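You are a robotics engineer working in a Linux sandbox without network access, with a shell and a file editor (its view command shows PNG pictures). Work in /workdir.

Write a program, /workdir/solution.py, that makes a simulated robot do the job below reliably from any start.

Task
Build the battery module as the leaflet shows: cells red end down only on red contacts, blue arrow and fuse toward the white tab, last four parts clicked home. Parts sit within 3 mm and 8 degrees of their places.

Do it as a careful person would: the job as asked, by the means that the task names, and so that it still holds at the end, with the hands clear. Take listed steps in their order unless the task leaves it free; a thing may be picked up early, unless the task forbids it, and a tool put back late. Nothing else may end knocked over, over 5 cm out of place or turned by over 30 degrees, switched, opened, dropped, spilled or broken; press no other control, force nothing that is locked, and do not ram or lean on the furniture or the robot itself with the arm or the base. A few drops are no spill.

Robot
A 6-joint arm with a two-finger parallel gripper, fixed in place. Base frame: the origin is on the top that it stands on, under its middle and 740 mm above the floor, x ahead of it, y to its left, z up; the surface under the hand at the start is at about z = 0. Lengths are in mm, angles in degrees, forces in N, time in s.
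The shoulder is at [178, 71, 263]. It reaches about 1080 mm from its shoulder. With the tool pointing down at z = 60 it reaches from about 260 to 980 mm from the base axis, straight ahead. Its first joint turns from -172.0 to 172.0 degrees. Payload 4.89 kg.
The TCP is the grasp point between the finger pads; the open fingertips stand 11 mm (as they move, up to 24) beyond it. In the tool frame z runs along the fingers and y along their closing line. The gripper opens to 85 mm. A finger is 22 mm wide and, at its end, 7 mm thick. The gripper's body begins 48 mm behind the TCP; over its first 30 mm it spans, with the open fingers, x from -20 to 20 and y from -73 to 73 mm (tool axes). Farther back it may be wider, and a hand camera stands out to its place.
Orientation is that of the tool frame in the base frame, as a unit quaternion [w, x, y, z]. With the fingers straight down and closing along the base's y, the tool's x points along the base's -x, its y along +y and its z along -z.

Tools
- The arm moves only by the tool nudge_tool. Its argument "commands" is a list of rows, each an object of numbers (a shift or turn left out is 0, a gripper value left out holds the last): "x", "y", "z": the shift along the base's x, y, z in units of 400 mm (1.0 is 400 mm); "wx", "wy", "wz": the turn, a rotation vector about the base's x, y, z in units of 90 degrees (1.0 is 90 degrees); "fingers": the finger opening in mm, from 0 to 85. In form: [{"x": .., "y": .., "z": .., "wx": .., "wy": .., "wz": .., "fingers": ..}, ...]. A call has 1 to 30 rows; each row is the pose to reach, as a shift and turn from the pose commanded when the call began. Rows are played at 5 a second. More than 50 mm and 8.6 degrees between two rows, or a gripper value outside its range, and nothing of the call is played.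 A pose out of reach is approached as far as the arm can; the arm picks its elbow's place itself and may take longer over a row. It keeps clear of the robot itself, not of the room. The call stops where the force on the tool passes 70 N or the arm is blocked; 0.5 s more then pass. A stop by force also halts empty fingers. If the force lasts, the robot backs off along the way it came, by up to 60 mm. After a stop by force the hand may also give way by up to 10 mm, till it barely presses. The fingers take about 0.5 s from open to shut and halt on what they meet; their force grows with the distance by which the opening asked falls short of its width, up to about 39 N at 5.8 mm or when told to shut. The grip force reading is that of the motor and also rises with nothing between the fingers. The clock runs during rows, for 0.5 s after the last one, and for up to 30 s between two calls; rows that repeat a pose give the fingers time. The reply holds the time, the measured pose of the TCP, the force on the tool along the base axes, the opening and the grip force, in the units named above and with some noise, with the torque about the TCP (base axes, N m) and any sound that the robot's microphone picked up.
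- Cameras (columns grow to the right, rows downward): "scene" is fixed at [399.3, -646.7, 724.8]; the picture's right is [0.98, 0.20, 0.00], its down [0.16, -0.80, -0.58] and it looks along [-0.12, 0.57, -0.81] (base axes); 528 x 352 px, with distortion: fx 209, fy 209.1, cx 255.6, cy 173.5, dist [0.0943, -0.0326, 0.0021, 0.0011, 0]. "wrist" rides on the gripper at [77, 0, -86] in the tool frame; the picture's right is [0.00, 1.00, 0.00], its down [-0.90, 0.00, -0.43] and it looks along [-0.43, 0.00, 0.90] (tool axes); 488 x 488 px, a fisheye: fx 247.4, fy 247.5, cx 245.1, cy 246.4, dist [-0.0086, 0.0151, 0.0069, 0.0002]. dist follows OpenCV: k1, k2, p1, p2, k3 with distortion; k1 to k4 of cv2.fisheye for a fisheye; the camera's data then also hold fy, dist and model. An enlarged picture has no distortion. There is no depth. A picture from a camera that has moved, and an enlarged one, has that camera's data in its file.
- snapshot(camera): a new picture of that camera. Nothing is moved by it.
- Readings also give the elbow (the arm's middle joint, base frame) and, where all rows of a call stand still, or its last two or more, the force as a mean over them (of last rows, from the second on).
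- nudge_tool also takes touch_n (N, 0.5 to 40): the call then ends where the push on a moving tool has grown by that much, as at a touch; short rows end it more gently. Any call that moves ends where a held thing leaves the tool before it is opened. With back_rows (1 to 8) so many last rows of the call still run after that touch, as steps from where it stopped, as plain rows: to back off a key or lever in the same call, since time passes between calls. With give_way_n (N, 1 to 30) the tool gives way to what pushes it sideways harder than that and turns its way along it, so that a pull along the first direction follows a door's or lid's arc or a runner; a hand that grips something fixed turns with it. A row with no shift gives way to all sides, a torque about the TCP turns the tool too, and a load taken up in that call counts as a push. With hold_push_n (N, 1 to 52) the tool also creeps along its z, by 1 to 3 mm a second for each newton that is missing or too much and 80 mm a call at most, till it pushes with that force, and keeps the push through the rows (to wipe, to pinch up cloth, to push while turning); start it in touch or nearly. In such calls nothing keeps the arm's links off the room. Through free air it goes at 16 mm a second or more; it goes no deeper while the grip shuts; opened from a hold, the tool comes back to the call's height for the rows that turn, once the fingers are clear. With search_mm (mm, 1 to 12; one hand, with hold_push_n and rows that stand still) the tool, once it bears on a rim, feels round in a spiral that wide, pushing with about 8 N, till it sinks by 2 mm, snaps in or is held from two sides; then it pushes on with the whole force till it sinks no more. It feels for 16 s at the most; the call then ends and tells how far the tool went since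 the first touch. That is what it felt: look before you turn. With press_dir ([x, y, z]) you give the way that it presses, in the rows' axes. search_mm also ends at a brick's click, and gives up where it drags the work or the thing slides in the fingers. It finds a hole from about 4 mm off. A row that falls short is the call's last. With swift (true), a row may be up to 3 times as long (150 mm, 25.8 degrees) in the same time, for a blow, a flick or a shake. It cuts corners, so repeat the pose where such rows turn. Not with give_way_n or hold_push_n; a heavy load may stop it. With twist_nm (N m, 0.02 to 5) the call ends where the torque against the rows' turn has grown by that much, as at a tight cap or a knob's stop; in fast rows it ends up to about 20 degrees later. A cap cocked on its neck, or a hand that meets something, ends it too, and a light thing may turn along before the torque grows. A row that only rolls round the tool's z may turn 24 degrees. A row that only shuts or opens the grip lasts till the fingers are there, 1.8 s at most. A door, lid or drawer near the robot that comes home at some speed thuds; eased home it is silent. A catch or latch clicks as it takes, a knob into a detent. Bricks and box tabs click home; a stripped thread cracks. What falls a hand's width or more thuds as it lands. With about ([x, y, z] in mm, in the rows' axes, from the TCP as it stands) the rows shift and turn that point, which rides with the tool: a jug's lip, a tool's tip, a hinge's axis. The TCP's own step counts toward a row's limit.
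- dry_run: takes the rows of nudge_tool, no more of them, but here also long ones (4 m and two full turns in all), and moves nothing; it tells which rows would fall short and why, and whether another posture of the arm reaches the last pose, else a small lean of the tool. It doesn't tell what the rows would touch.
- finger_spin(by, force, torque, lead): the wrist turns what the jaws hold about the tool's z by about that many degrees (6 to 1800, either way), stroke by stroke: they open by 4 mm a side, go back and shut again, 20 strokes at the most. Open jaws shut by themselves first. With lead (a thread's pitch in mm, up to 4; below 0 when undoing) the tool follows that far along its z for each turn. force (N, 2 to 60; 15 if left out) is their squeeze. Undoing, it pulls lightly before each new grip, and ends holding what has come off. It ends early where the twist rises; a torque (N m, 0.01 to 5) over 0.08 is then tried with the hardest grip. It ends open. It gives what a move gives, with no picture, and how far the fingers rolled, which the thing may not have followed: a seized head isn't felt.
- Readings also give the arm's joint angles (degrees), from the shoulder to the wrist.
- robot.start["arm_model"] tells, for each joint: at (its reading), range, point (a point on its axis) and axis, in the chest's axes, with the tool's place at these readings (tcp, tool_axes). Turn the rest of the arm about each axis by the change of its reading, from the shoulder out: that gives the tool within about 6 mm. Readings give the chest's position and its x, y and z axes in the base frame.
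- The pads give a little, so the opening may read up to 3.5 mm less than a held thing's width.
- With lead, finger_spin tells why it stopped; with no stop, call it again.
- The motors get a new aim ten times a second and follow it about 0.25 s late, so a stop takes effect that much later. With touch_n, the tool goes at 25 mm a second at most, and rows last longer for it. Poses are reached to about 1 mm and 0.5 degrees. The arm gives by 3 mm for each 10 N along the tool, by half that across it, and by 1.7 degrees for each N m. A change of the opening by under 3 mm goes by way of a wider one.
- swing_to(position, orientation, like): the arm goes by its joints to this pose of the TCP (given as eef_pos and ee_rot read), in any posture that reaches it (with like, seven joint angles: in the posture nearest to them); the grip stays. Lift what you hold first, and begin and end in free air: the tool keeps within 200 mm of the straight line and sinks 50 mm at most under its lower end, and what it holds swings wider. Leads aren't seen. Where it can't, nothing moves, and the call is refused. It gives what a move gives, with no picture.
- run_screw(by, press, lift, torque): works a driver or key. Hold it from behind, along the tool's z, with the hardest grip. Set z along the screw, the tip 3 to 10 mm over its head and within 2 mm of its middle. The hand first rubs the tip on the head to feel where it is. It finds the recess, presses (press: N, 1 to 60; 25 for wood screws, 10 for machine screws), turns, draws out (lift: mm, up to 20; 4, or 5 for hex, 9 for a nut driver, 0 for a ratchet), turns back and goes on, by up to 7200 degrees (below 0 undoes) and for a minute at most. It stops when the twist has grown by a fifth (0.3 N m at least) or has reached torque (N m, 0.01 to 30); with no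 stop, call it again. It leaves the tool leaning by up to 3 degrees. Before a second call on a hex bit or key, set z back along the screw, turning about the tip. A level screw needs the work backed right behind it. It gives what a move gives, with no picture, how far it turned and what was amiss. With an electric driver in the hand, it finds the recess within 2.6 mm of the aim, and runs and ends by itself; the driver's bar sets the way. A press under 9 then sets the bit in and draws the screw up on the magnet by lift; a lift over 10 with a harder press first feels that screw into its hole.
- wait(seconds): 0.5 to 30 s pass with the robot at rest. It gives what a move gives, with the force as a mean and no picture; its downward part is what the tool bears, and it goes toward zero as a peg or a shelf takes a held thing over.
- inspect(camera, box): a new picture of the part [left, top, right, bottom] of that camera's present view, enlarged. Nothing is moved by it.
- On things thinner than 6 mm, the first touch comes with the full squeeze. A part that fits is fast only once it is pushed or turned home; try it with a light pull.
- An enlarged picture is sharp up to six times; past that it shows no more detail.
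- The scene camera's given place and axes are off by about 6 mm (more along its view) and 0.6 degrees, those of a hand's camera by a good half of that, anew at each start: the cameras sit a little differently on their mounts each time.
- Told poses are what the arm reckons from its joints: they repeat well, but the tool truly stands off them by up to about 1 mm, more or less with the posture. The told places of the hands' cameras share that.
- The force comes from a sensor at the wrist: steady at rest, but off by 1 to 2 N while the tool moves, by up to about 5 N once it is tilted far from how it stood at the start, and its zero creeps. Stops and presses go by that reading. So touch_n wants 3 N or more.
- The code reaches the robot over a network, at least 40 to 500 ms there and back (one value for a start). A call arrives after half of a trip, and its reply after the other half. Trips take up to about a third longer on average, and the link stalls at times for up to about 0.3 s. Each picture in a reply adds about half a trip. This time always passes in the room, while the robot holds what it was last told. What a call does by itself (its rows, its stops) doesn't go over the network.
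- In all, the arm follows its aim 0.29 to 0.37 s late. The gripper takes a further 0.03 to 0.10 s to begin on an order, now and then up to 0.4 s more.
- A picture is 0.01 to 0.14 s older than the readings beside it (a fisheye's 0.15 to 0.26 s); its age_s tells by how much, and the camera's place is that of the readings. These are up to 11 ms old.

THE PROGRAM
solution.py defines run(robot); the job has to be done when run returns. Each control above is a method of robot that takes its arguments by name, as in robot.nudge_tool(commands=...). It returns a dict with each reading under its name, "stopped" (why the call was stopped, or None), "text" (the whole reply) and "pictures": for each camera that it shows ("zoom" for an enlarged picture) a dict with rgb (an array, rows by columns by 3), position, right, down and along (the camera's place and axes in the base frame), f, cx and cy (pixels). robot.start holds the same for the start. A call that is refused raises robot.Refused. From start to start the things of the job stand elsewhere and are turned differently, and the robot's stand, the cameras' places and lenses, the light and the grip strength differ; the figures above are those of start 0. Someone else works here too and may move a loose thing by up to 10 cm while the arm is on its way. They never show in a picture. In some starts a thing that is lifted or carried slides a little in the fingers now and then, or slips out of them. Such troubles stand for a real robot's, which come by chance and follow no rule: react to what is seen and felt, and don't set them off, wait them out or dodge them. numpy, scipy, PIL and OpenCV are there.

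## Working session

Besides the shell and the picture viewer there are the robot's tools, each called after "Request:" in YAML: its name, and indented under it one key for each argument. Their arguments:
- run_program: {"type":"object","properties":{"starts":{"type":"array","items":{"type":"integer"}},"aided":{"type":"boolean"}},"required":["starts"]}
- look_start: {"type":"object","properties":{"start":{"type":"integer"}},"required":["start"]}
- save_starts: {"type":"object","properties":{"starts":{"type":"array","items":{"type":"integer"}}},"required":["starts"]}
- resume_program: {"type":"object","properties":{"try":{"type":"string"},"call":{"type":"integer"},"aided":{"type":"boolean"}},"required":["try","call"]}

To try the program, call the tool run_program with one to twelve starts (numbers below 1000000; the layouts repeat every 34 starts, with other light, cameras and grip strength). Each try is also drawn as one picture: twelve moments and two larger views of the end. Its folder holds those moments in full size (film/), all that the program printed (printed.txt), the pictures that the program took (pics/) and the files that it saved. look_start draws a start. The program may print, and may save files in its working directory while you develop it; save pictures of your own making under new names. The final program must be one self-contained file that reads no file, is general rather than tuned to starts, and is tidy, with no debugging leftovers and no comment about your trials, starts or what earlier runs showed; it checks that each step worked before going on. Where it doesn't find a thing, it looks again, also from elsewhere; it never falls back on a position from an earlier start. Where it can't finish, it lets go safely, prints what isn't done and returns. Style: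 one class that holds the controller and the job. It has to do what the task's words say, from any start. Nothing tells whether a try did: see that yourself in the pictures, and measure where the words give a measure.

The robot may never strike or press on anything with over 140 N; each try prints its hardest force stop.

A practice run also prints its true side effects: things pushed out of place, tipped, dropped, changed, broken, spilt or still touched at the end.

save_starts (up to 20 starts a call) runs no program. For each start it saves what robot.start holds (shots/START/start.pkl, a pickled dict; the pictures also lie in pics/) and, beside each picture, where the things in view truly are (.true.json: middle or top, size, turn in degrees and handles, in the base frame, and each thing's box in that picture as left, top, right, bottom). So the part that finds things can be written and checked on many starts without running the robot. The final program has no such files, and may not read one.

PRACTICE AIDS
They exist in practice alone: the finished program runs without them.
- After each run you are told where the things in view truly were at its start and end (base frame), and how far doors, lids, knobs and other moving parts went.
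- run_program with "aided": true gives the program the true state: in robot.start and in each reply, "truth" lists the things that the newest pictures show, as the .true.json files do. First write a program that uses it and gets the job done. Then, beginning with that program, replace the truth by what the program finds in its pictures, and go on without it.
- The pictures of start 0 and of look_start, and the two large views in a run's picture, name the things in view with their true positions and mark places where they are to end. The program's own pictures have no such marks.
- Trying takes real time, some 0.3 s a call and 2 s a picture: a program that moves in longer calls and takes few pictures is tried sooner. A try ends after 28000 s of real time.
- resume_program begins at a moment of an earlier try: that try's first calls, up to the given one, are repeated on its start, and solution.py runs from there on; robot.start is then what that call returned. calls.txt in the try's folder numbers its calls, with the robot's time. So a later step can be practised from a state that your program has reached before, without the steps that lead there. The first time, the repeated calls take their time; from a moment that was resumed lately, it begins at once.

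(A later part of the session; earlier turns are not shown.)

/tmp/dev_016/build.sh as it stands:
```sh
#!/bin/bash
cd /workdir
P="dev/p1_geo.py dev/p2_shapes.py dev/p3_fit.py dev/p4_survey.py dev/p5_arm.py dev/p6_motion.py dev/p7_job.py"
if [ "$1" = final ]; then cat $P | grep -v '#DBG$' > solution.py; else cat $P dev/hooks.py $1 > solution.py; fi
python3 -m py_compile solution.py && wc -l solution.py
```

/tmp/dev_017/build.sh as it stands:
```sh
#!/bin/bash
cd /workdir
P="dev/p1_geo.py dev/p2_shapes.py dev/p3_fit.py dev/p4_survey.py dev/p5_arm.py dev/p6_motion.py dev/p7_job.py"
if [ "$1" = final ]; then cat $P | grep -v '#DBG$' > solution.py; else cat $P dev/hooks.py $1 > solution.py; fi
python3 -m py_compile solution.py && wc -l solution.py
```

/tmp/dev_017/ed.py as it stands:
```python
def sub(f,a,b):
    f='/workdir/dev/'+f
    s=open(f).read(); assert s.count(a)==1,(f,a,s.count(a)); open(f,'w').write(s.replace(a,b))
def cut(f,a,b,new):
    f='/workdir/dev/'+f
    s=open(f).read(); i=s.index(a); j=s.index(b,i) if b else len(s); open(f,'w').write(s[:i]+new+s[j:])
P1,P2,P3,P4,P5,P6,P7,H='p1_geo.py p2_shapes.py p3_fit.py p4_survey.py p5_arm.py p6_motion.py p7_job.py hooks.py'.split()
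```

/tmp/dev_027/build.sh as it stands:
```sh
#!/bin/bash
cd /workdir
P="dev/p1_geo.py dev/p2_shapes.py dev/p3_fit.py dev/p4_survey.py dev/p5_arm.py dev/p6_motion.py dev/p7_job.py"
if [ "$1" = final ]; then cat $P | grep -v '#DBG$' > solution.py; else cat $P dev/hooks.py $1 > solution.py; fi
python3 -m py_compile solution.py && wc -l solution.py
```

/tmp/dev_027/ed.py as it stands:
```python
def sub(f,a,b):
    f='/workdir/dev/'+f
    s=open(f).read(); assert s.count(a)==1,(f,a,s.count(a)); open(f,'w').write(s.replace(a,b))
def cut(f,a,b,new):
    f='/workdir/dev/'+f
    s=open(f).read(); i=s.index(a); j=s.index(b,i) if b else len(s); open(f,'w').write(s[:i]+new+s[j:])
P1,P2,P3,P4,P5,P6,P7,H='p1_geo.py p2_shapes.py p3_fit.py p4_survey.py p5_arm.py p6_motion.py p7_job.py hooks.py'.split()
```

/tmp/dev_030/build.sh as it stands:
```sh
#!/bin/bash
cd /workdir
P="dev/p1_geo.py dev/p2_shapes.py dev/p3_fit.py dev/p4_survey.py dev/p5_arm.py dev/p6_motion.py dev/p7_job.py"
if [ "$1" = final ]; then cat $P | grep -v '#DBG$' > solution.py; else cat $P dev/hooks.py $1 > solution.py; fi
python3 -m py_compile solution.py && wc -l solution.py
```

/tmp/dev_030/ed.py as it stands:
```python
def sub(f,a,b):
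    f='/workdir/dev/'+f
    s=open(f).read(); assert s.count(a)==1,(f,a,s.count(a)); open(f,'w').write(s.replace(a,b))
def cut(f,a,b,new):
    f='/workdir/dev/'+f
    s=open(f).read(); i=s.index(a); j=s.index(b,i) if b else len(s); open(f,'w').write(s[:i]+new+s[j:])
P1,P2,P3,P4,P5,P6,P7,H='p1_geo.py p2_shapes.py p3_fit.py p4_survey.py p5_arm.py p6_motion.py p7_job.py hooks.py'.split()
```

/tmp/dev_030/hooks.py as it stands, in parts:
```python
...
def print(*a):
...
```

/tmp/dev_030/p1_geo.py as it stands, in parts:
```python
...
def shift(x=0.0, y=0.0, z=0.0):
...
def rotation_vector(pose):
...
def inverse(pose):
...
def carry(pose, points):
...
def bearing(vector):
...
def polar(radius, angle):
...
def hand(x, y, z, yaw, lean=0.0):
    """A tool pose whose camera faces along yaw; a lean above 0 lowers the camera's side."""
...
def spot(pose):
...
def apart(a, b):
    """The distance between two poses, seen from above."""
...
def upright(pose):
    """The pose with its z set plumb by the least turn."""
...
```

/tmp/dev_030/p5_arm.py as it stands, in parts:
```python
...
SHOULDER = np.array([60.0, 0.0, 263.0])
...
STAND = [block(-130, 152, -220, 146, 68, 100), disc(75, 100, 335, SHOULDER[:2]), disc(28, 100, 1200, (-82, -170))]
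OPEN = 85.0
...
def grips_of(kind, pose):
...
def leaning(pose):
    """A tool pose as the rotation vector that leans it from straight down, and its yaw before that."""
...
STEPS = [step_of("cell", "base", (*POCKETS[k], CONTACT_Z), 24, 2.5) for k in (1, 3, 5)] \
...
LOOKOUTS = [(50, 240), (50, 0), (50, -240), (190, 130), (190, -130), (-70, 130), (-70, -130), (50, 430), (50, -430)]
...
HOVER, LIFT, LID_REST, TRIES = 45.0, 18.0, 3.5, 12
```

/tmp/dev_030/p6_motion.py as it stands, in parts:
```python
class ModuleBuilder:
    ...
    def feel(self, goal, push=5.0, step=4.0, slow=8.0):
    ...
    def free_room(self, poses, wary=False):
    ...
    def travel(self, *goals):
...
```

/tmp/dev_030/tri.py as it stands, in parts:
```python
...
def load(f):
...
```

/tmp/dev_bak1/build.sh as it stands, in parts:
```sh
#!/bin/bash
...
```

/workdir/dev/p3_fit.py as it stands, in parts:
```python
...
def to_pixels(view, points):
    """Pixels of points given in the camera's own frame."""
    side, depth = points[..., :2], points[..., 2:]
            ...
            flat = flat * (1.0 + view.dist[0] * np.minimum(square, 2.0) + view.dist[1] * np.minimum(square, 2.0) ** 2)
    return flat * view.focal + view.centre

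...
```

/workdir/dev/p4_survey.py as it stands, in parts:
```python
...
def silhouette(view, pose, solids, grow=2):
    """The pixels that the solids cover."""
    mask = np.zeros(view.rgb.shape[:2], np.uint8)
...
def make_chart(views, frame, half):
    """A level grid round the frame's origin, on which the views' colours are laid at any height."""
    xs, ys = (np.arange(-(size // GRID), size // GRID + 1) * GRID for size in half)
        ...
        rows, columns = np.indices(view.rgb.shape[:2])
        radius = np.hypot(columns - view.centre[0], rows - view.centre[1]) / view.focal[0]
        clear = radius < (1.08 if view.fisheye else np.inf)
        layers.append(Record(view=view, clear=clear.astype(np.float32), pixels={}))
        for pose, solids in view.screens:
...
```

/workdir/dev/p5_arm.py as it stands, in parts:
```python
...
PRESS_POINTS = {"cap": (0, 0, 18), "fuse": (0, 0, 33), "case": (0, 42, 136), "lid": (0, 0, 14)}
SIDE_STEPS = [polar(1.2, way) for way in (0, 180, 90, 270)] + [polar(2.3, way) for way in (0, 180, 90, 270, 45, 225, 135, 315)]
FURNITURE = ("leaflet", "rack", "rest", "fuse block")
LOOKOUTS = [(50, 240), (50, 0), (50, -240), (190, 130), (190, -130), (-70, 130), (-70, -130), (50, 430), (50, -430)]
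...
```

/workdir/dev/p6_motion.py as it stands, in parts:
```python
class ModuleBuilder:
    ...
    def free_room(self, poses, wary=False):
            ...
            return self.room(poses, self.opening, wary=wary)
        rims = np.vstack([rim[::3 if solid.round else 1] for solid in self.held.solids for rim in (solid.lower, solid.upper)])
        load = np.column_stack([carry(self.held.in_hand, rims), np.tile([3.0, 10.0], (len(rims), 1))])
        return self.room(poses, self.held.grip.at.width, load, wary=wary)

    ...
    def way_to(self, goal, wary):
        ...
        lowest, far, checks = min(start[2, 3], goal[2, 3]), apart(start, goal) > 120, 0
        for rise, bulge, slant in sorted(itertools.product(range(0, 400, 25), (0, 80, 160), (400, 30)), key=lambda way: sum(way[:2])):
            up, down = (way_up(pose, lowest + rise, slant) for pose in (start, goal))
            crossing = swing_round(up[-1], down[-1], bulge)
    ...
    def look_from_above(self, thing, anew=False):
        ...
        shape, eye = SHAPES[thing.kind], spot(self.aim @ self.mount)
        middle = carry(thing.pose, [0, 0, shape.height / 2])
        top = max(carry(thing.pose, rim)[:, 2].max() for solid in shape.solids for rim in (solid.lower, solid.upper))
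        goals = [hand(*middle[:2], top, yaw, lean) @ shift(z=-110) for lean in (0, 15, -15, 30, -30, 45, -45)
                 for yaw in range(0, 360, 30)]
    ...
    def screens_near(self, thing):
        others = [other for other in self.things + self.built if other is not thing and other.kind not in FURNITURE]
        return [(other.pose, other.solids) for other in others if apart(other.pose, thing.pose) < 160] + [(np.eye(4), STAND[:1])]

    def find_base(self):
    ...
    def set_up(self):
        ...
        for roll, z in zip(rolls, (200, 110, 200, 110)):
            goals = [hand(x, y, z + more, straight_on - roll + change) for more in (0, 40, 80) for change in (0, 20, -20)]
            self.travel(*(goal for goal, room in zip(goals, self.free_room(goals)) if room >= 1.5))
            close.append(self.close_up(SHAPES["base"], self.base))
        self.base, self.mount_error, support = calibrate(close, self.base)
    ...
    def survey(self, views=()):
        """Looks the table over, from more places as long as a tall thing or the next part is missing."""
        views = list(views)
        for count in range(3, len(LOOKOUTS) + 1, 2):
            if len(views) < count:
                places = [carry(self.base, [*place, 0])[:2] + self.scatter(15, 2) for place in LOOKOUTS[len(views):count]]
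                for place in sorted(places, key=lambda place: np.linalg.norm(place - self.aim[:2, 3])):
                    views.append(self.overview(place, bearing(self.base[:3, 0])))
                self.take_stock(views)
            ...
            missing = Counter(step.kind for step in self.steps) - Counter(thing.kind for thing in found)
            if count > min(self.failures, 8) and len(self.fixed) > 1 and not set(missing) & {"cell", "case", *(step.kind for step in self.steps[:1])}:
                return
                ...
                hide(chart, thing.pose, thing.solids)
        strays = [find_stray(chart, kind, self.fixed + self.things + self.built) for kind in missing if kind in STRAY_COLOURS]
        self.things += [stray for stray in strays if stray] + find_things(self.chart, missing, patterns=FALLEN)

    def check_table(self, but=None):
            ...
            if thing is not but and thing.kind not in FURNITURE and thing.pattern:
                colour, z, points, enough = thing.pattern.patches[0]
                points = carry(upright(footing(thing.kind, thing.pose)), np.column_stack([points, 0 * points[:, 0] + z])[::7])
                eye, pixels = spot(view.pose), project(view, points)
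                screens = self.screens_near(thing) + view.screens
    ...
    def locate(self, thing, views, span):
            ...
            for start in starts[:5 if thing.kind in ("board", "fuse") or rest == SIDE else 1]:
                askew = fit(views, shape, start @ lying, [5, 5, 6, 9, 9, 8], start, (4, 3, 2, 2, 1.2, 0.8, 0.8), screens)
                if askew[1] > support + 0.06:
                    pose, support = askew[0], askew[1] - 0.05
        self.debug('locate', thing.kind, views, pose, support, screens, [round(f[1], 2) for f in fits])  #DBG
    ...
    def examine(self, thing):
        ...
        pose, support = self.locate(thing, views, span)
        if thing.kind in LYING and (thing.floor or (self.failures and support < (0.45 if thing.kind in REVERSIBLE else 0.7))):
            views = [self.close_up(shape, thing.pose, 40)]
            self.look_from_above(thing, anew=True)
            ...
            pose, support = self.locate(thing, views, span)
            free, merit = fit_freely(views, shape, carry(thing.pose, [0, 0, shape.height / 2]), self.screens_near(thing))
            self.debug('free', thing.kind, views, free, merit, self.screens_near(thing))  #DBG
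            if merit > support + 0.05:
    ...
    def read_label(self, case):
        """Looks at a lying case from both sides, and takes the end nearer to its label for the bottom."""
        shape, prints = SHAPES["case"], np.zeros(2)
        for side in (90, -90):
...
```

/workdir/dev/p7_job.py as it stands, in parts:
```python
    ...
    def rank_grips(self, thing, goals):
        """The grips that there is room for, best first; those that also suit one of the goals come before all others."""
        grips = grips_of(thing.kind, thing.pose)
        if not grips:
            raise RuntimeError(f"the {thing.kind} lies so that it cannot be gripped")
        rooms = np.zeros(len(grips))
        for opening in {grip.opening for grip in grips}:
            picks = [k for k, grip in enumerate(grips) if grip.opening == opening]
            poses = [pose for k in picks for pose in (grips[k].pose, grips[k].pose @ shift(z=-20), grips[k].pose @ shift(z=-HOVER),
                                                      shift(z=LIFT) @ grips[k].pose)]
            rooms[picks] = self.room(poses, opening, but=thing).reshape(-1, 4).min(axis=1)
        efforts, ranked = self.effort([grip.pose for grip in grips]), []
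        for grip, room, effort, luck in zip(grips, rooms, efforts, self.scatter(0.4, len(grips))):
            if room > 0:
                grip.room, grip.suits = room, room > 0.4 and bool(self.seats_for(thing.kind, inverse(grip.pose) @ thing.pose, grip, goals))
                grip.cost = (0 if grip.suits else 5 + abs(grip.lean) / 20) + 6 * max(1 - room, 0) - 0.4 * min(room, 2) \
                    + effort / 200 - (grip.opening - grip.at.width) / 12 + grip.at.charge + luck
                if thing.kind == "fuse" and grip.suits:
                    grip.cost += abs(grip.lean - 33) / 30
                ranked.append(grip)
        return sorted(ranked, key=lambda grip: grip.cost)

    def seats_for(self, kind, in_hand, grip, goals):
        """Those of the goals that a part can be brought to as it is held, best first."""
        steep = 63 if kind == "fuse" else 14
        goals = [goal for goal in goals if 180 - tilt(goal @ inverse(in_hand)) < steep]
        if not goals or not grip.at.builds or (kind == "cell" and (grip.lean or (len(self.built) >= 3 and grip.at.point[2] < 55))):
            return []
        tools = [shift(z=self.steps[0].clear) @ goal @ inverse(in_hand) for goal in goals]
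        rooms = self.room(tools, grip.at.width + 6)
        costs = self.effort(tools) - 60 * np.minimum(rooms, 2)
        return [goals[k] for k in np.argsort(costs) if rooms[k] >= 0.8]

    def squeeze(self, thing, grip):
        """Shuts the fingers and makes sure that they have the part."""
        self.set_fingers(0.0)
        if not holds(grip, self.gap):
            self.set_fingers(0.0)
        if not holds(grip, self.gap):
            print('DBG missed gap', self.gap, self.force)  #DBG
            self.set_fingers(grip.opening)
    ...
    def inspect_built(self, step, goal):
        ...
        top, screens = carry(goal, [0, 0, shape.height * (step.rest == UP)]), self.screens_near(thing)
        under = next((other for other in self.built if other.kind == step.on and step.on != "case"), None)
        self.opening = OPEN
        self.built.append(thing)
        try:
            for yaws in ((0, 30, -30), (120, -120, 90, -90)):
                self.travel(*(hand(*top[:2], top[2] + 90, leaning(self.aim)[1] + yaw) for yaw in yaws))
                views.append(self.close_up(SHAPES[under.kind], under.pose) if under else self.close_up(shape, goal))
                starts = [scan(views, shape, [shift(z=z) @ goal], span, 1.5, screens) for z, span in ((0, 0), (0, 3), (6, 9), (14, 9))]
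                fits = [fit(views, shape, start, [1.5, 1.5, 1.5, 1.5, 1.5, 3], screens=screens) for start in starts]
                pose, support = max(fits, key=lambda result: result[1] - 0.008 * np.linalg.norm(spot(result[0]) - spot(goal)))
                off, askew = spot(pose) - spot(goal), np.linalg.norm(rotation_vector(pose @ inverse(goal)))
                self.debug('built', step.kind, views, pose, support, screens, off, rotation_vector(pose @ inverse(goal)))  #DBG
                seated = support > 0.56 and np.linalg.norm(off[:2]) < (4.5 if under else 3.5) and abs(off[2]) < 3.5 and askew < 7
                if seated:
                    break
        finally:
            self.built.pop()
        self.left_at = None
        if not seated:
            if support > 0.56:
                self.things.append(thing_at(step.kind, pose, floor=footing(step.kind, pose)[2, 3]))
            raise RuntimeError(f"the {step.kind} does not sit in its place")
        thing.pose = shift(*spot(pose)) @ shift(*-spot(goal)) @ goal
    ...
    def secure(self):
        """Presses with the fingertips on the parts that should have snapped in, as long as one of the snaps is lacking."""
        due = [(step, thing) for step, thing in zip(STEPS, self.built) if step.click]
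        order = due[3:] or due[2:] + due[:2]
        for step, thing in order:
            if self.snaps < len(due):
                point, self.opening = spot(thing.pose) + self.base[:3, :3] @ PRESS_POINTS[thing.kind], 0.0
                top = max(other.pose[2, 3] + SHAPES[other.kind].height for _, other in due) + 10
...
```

```bash
cd /workdir && grep -n "scene" dev/p*.py; grep -n "make_chart(" dev/p*.py; grep -n "fisheye" dev/p*.py; grep -n "silhouette(" dev/p*.py; grep -n "\.room\b" dev/p*.py; grep -n "\.score\|score" dev/p4_survey.py dev/p6_motion.py dev/p7_job.py
```

```text
dev/p4_survey.py:67:def make_chart(views, frame, half):
dev/p6_motion.py:275:            for _, pose in matches(make_chart([view], shift(*view.pose[:2, 3]), (450, 450)), BASE_PATTERN, 1, 0.6):
dev/p6_motion.py:284:        for _, pose in matches(make_chart(views, self.base, (120, 120)), BASE_PATTERN, 1, 0.5):
dev/p6_motion.py:311:        self.chart = make_chart(views, self.base, CHART_SIZE)
dev/p6_motion.py:334:        chart = make_chart(views, self.base, CHART_SIZE)
dev/p3_fit.py:15:                  dist=picture.get("dist"), fisheye=picture.get("model") == "fisheye", slopes={},
dev/p3_fit.py:22:    if view.fisheye:
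dev/p4_survey.py:61:            slab = slab[unit(slab)[:, 2] > (-0.2 if view.fisheye else 0.2)]
dev/p4_survey.py:75:        clear = radius < (1.08 if view.fisheye else np.inf)
dev/p4_survey.py:50:def silhouette(view, pose, solids, grow=2):
dev/p4_survey.py:78:            layers[-1].clear[silhouette(view, pose, solids, 3)] = 0
dev/p4_survey.py:85:        layer.clear[silhouette(layer.view, pose, solids)] = 0
dev/p6_motion.py:157:            return self.room(poses, self.opening, wary=wary)
dev/p6_motion.py:160:        return self.room(poses, self.held.grip.at.width, load, wary=wary)
dev/p7_job.py:14:            rooms[picks] = self.room(poses, opening, but=thing).reshape(-1, 4).min(axis=1)
dev/p7_job.py:18:                grip.room, grip.suits = room, room > 0.4 and bool(self.seats_for(thing.kind, inverse(grip.pose) @ thing.pose, grip, goals))
dev/p7_job.py:33:        rooms = self.room(tools, grip.at.width + 6)
dev/p7_job.py:56:        print('DBG grip', thing.kind, 'lean', grip.lean, 'room', round(grip.room, 2), 'suits', grip.suits, 'open', grip.opening)  #DBG
dev/p7_job.py:146:                room = self.room(lifted, self.held.grip.opening).min()
dev/p4_survey.py:118:    """The best places of a pattern of colours on the chart, as (score, pose), best first."""
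dev/p4_survey.py:121:        score = 1.0
dev/p4_survey.py:129:            score = score * (np.minimum(value / enough, 1.0) * 0.9 + 0.1 * value)
dev/p4_survey.py:130:        yaws[score > best] = yaw
dev/p4_survey.py:131:        best = np.maximum(best, score)
dev/p4_survey.py:206:        for score, place in matches(chart, pattern, count, least) if count > 0 else ():
dev/p4_survey.py:208:            things[-1].score = score  #DBG
dev/p6_motion.py:319:        print('DBG stock', [(t.kind, *carry(t.pose, [0, 0, SHAPES[t.kind].height / 2])[:2].round().astype(int).tolist(), round(t.score, 2)) for t in found if t.score < 0.85 or len(self.built) == 99], 'missing', dict(wanted - Counter(thing.kind for thing in found)))  #DBG
```

```bash
cd /workdir && python3 - <<'E'
import pickle,glob
s=set()
for f in glob.glob('runs/028_start17*/d0*.pkl')[:60]:
    try:
        d=pickle.load(open(f,'rb'))
    except Exception as e:
        print(e); continue
    for v in d['views']: s.add((v['fisheye'],str(v['dist'])))
print(s)
E
cat > /tmp/tidy2.py <<'EOF'
exec(open('/workdir/dev/ed.py').read())
sub(P3, '''                  dist=picture.get("dist"), fisheye=picture.get("model") == "fisheye", slopes={},
                  classes={}, screens=[])
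''', '''                  fisheye=picture["dist"] if picture.get("model") == "fisheye" else None,
                  slopes={}, classes={}, screens=[])
''')
cut(P3, '''    if view.fisheye:''', '''    return flat * view.focal''', '''    if view.fisheye is None:
        flat = side / np.maximum(depth, 1e-3)
    else:
        off = np.linalg.norm(side, axis=-1, keepdims=True)
        angle = np.arctan2(off, depth)
        flat = side / np.maximum(off, 1e-9) * angle * np.polyval([*view.fisheye[::-1], 1.0], angle ** 2)
''')
sub(P3, '''"""Pixels of points given in the camera's own frame."""''', '''"""Pixels of points given in the camera's own frame.  An enlarged picture has no fisheye coefficients."""''')
sub(P4, '''(-0.2 if view.fisheye else 0.2)]''', '''-0.2]''')
sub(P4, '''"""The pixels that the solids cover."""''', '''"""The pixels that the solids cover in a wide picture."""''')
sub(P4, '''        radius = np.hypot(columns - view.centre[0], rows - view.centre[1]) / view.focal[0]
        clear = radius < (1.08 if view.fisheye else np.inf)
''', '''        clear = np.hypot(columns - view.centre[0], rows - view.centre[1]) < 1.08 * view.focal[0]
''')
sub(P4, '''on which the views' colours are laid''', '''on which the wide views' colours are laid''')
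sub(P4, '''        for score, place in matches(chart, pattern, count, least) if count > 0 else ():
''', '''        for _, place in matches(chart, pattern, count, least) if count > 0 else ():
''')
sub(P4, '''things[-1].score = score  #DBG''', '''things[-1].score = _  #DBG''')
# ---- p5
sub(P5, '''SIDE_STEPS = [polar(1.2, way) for way in (0, 180, 90, 270)] + [polar(2.3, way) for way in (0, 180, 90, 270, 45, 225, 135, 315)]
''', '''SIDE_STEPS = [polar(1.2, way) for way in (0, 180, 90, 270)] \\
    + [polar(2.3, way) for way in (0, 180, 90, 270, 45, 225, 135, 315)]
''')
# ---- p6
sub(P6, '''        rims = np.vstack([rim[::3 if solid.round else 1] for solid in self.held.solids for rim in (solid.lower, solid.upper)])
''', '''        rims = np.vstack([rim[::3 if solid.round else 1]
                          for solid in self.held.solids for rim in (solid.lower, solid.upper)])
''')
sub(P6, '''        for rise, bulge, slant in sorted(itertools.product(range(0, 400, 25), (0, 80, 160), (400, 30)), key=lambda way: sum(way[:2])):
''', '''        options = itertools.product(range(0, 400, 25), (0, 80, 160), (400, 30))
        for rise, bulge, slant in sorted(options, key=lambda option: option[0] + option[1]):
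''')
sub(P6, '''        return [(other.pose, other.solids) for other in others if apart(other.pose, thing.pose) < 160] + [(np.eye(4), STAND[:1])]
''', '''        near = [(other.pose, other.solids) for other in others if apart(other.pose, thing.pose) < 160]
        return near + [(np.eye(4), STAND[:1])]
''')
sub(P6, '''            goals = [hand(x, y, z + more, straight_on - roll + change) for more in (0, 40, 80) for change in (0, 20, -20)]
''', '''            goals = [hand(x, y, z + more, straight_on - roll + change)
                     for more in (0, 40, 80) for change in (0, 20, -20)]
''')
sub(P6, '''                places = [carry(self.base, [*place, 0])[:2] + self.scatter(15, 2) for place in LOOKOUTS[len(views):count]]
''', '''                places = [carry(self.base, [*place, 0])[:2] + self.scatter(15, 2)
                          for place in LOOKOUTS[len(views):count]]
''')
sub(P6, '''        views = list(views)
        for count''', '''        views, needed = list(views), {"cell", "case", *(step.kind for step in self.steps[:1])}
        for count''')
sub(P6, '''not set(missing) & {"cell", "case", *(step.kind for step in self.steps[:1])}:''', '''not needed & set(missing):''')
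sub(P6, '''        strays = [find_stray(chart, kind, self.fixed + self.things + self.built) for kind in missing if kind in STRAY_COLOURS]
''', '''        known = self.fixed + self.things + self.built
        strays = [find_stray(chart, kind, known) for kind in missing if kind in STRAY_COLOURS]
''')
sub(P6, '''                colour, z, points, enough = thing.pattern.patches[0]
                points = carry(upright(footing(thing.kind, thing.pose)), np.column_stack([points, 0 * points[:, 0] + z])[::7])
''', '''                colour, z, flat, _ = thing.pattern.patches[0]
                points = carry(upright(footing(thing.kind, thing.pose)), [[x, y, z] for x, y in flat[::7]])
''')
sub(P6, '''                askew = fit(views, shape, start @ lying, [5, 5, 6, 9, 9, 8], start, (4, 3, 2, 2, 1.2, 0.8, 0.8), screens)
''', '''                askew = fit(views, shape, start @ lying, [5, 5, 6, 9, 9, 8], start,
                            (4, 3, 2, 2, 1.2, 0.8, 0.8), screens)
''')
sub(P6, '''        if thing.kind in LYING and (thing.floor or (self.failures and support < (0.45 if thing.kind in REVERSIBLE else 0.7))):
''', '''        unsure = self.failures and support < (0.45 if thing.kind in REVERSIBLE else 0.7)
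        if thing.kind in LYING and (thing.floor or unsure):
''')
sub(P6, '''            free, merit = fit_freely(views, shape, carry(thing.pose, [0, 0, shape.height / 2]), self.screens_near(thing))
''', '''            middle = carry(thing.pose, [0, 0, shape.height / 2])
            free, merit = fit_freely(views, shape, middle, self.screens_near(thing))
''')
cut(P6, '''        shape, prints = SHAPES["case"], np.zeros(2)''', '''                self.debug('label\'''', '''        shape, prints, screens = SHAPES["case"], np.zeros(2), self.screens_near(case)
        middle, lengthwise = carry(case.pose, [0, 0, shape.height / 2]), bearing(case.pose[:3, 2])
        for side in (90, -90):
            goals = [hand(*middle, lengthwise + side + change, lean) @ shift(z=-170)
                     for lean in (40, 25, 10, -5) for change in (0, 30, -30)]
            goals = [goal for goal in self.with_room(goals) if self.covered(case, goal) < 0.4]
            if goals:
                self.travel(*goals)
                view = self.close_up(shape, case.pose)
                prints += [lettering(view, case.pose, z, screens) for z in (LABEL_Z, shape.height - LABEL_Z)]
''')
sub(P6, '''    def in_reach(self, poses):
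''', '''    def with_room(self, poses, least=1.0):
        return [pose for pose, room in zip(poses, self.free_room(poses)) if room >= least]

    def in_reach(self, poses):
''')
sub(P6, '''        self.travel(*(goal for goal, room in zip(goals, self.free_room(goals)) if room >= 1))
''', '''        self.travel(*self.with_room(goals))
''')
sub(P6, '''            self.travel(*(goal for goal, room in zip(goals, self.free_room(goals)) if room >= 1.5))
''', '''            self.travel(*self.with_room(goals, 1.5))
''')
# ---- p7
cut(P7, '''        """The grips that there is room for''', '''    def seats_for''', '''        """The grips that there is room for, best first; those that suit one of the goals come before all others."""
        grips = grips_of(thing.kind, thing.pose)
        if not grips:
            raise RuntimeError(f"the {thing.kind} lies so that it cannot be gripped")
        rooms = np.zeros(len(grips))
        for opening in {grip.opening for grip in grips}:
            picks = [k for k, grip in enumerate(grips) if grip.opening == opening]
            ways = [(pose, pose @ shift(z=-20), pose @ shift(z=-HOVER), shift(z=LIFT) @ pose)
                    for pose in (grips[k].pose for k in picks)]
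            rooms[picks] = self.room(np.concatenate(ways), opening, but=thing).reshape(-1, 4).min(axis=1)
        efforts, ranked = self.effort([grip.pose for grip in grips]), []
        for grip, room, effort, luck in zip(grips, rooms, efforts, self.scatter(0.4, len(grips))):
            if room > 0:
                grip.room = room  #DBG
                in_hand = inverse(grip.pose) @ thing.pose
                grip.suits = room > 0.4 and bool(self.seats_for(thing.kind, in_hand, grip, goals))
                grip.cost = (0 if grip.suits else 5 + abs(grip.lean) / 20) + 6 * max(1 - room, 0) - 0.4 * min(room, 2) \\
                    + effort / 200 - (grip.opening - grip.at.width) / 12 + grip.at.charge + luck
                if thing.kind == "fuse" and grip.suits:
                    grip.cost += abs(grip.lean - 33) / 30
                ranked.append(grip)
        return sorted(ranked, key=lambda grip: grip.cost)

''')
sub(P7, '''        if not goals or not grip.at.builds or (kind == "cell" and (grip.lean or (len(self.built) >= 3 and grip.at.point[2] < 55))):
''', '''        hemmed_in = kind == "cell" and (grip.lean or (len(self.built) >= 3 and grip.at.point[2] < 55))
        if not goals or not grip.at.builds or hemmed_in:
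''')
sub(P7, '''        if not self.feel(shift(z=-4 - doubt) @ tool, 3.5, slow=11 + 2 * doubt) or self.tool[2, 3] > tool[2, 3] + 4 + doubt:
''', '''        touched = self.feel(shift(z=-4 - doubt) @ tool, 3.5, slow=11 + 2 * doubt)
        if not touched or self.tool[2, 3] > tool[2, 3] + 4 + doubt:
''')
cut(P7, '''        radius = np.linalg.norm(points[:, :2] - SHOULDER[:2], axis=1)''', '''        return [(cost[k]''', '''        radius, from_base, from_hand = (np.linalg.norm(points[:, :2] - place[:2], axis=1)
                                        for place in (SHOULDER, spot(self.base), spot(self.aim)))
        cost = from_base + 0.3 * from_hand + 4 * np.maximum(100 - clear, 0) \\
            + 3 * np.maximum(np.abs(radius - 590) - 150, 0) + self.scatter(30, len(points))
''')
sub(P7, '''"""Ways to set the held part down as plan_turns gives them, best first: those after which a grip suits the goals."""''',
        '''"""Plans to set the held part down, best first: those after which a grip suits the goals."""''')
sub(P7, '''            (suited if wanted and any(grip.suits for grip in self.rank_grips(left, goals)[:1]) else others).append(stations)
''', '''            suits = wanted and any(grip.suits for grip in self.rank_grips(left, goals)[:1])
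            (suited if suits else others).append(stations)
''')
sub(P7, '''            turns = {step.rest: 0, SIDE: 1 if step.rest == DOWN else 3}.get(rest_of(thing.pose), 2 if step.rest == DOWN else 4)
''', '''            turns = ({DOWN: 0, SIDE: 1, UP: 2} if step.rest == DOWN else {UP: 0, SIDE: 3, DOWN: 4})[rest_of(thing.pose)]
''')
sub(P7, '''            tool = self.base @ shift(*(() if aside is None else aside)) @ inverse(self.base) @ self.left_at @ inverse(held.in_hand)
''', '''            sideways = self.base @ shift(*(() if aside is None else aside)) @ inverse(self.base)
            tool = sideways @ self.left_at @ inverse(held.in_hand)
''')
cut(P7, '''    def inspect_built''', '''    def secure''', '''    def measure_built(self, step, goal, under):
        """Looks at the step's part in the module, from a second side if need be.

        Returns the pictures, the part's pose (None if it is not made out) and whether it sits in its place.
        """
        shape, views, thing = SHAPES[step.kind], [], thing_at(step.kind, goal)
        top, screens = carry(goal, [0, 0, shape.height * (step.rest == UP)]), self.screens_near(thing)
        self.opening = OPEN
        self.built.append(thing)
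        try:
            for yaws in ((0, 30, -30), (120, -120, 90, -90)):
                self.travel(*(hand(*top[:2], top[2] + 90, leaning(self.aim)[1] + yaw) for yaw in yaws))
                views.append(self.close_up(SHAPES[under.kind], under.pose) if under else self.close_up(shape, goal))
                pose, support = fit_near(views, shape, goal, screens)
                off, askew = spot(pose) - spot(goal), np.linalg.norm(rotation_vector(pose @ inverse(goal)))
                self.debug('built', step.kind, views, pose, support, screens, off, rotation_vector(pose @ inverse(goal)))  #DBG
                centred = np.linalg.norm(off[:2]) < (4.5 if under else 3.5)
                if support > 0.56 and centred and abs(off[2]) < 3.5 and askew < 7:
                    return views, pose, True
            return views, pose if support > 0.56 else None, False
        finally:
            self.built.pop()

    def inspect_built(self, step, goal):
        """Makes sure that the step's part sits in its place, and measures it and the part that it has moved along."""
        under = next((other for other in self.built if other.kind == step.on and step.on != "case"), None)
        views, pose, seated = self.measure_built(step, goal, under)
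        self.left_at = None
        if not seated:
            if pose is not None:
                self.things.append(thing_at(step.kind, pose, floor=footing(step.kind, pose)[2, 3]))
            raise RuntimeError(f"the {step.kind} does not sit in its place")
        flat = step.kind in ("bus plate", "board")
        self.built.append(thing_at(step.kind, upright(pose) if flat else shift(*(spot(pose) - spot(goal))) @ goal))
        if under:
            shape = SHAPES[under.kind]
            screens = [(other.pose, other.solids) for other in self.built if other.pose[2, 3] > under.pose[2, 3]]
            start = scan(views, shape, [under.pose], 3.75, 0.75, screens)
            pose, support = fit(views, shape, start, [1.5, 1.5, 0.3, 0, 0, 2], None, (1.5, 1.2, 0.8, 0.8), screens)
            print('DBG under', under.kind, round(support, 2), spot(pose) - spot(under.pose), spot(pose) - spot(self.base), round(bearing(pose[:3, 0]) - bearing(self.base[:3, 0]), 1))  #DBG
            if support > 0.55:
                under.pose = pose

''')
sub(P3, '''def fit_in_hand(view''', '''def fit_near(views, shape, goal, screens):
    """The pose and support of a shape that should be at the goal, but may have caught beside or above it."""
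    starts = [scan(views, shape, [shift(z=z) @ goal], span, 1.5, screens)
              for z, span in ((0, 0), (0, 3), (6, 9), (14, 9))]
    fits = [fit(views, shape, start, [1.5, 1.5, 1.5, 1.5, 1.5, 3], screens=screens) for start in starts]
    return max(fits, key=lambda result: result[1] - 0.008 * np.linalg.norm(spot(result[0]) - spot(goal)))


def fit_in_hand(view''')
sub(P7, '''        """Presses with the fingertips on the parts that should have snapped in, as long as one of the snaps is lacking."""
        due = [(step, thing) for step, thing in zip(STEPS, self.built) if step.click]
        order = due[3:] or due[2:] + due[:2]
        for step, thing in order:
''', '''        """Presses with the fingertips on the parts that should have snapped in, as long as a snap is lacking.

        The case, once it is on, comes first; the lid, once it is on, hides all the others.
        """
        due = [(step, thing) for step, thing in zip(STEPS, self.built) if step.click]
        for step, thing in due[3:] or due[2:] + due[:2]:
''')
EOF
python3 /tmp/tidy2.py && dev/build.sh final && for f in dev/p*.py; do grep -v '#DBG$' $f | awk -v f=$f 'length>120{print f": "length": "$0}'; done; grep -n "view.dist\|\.dist\b" dev/*.py
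```

```text
{(False, 'None')}
1801 solution.py
```

```bash
cd /workdir && dev/build.sh
```

```text
1888 solution.py
```

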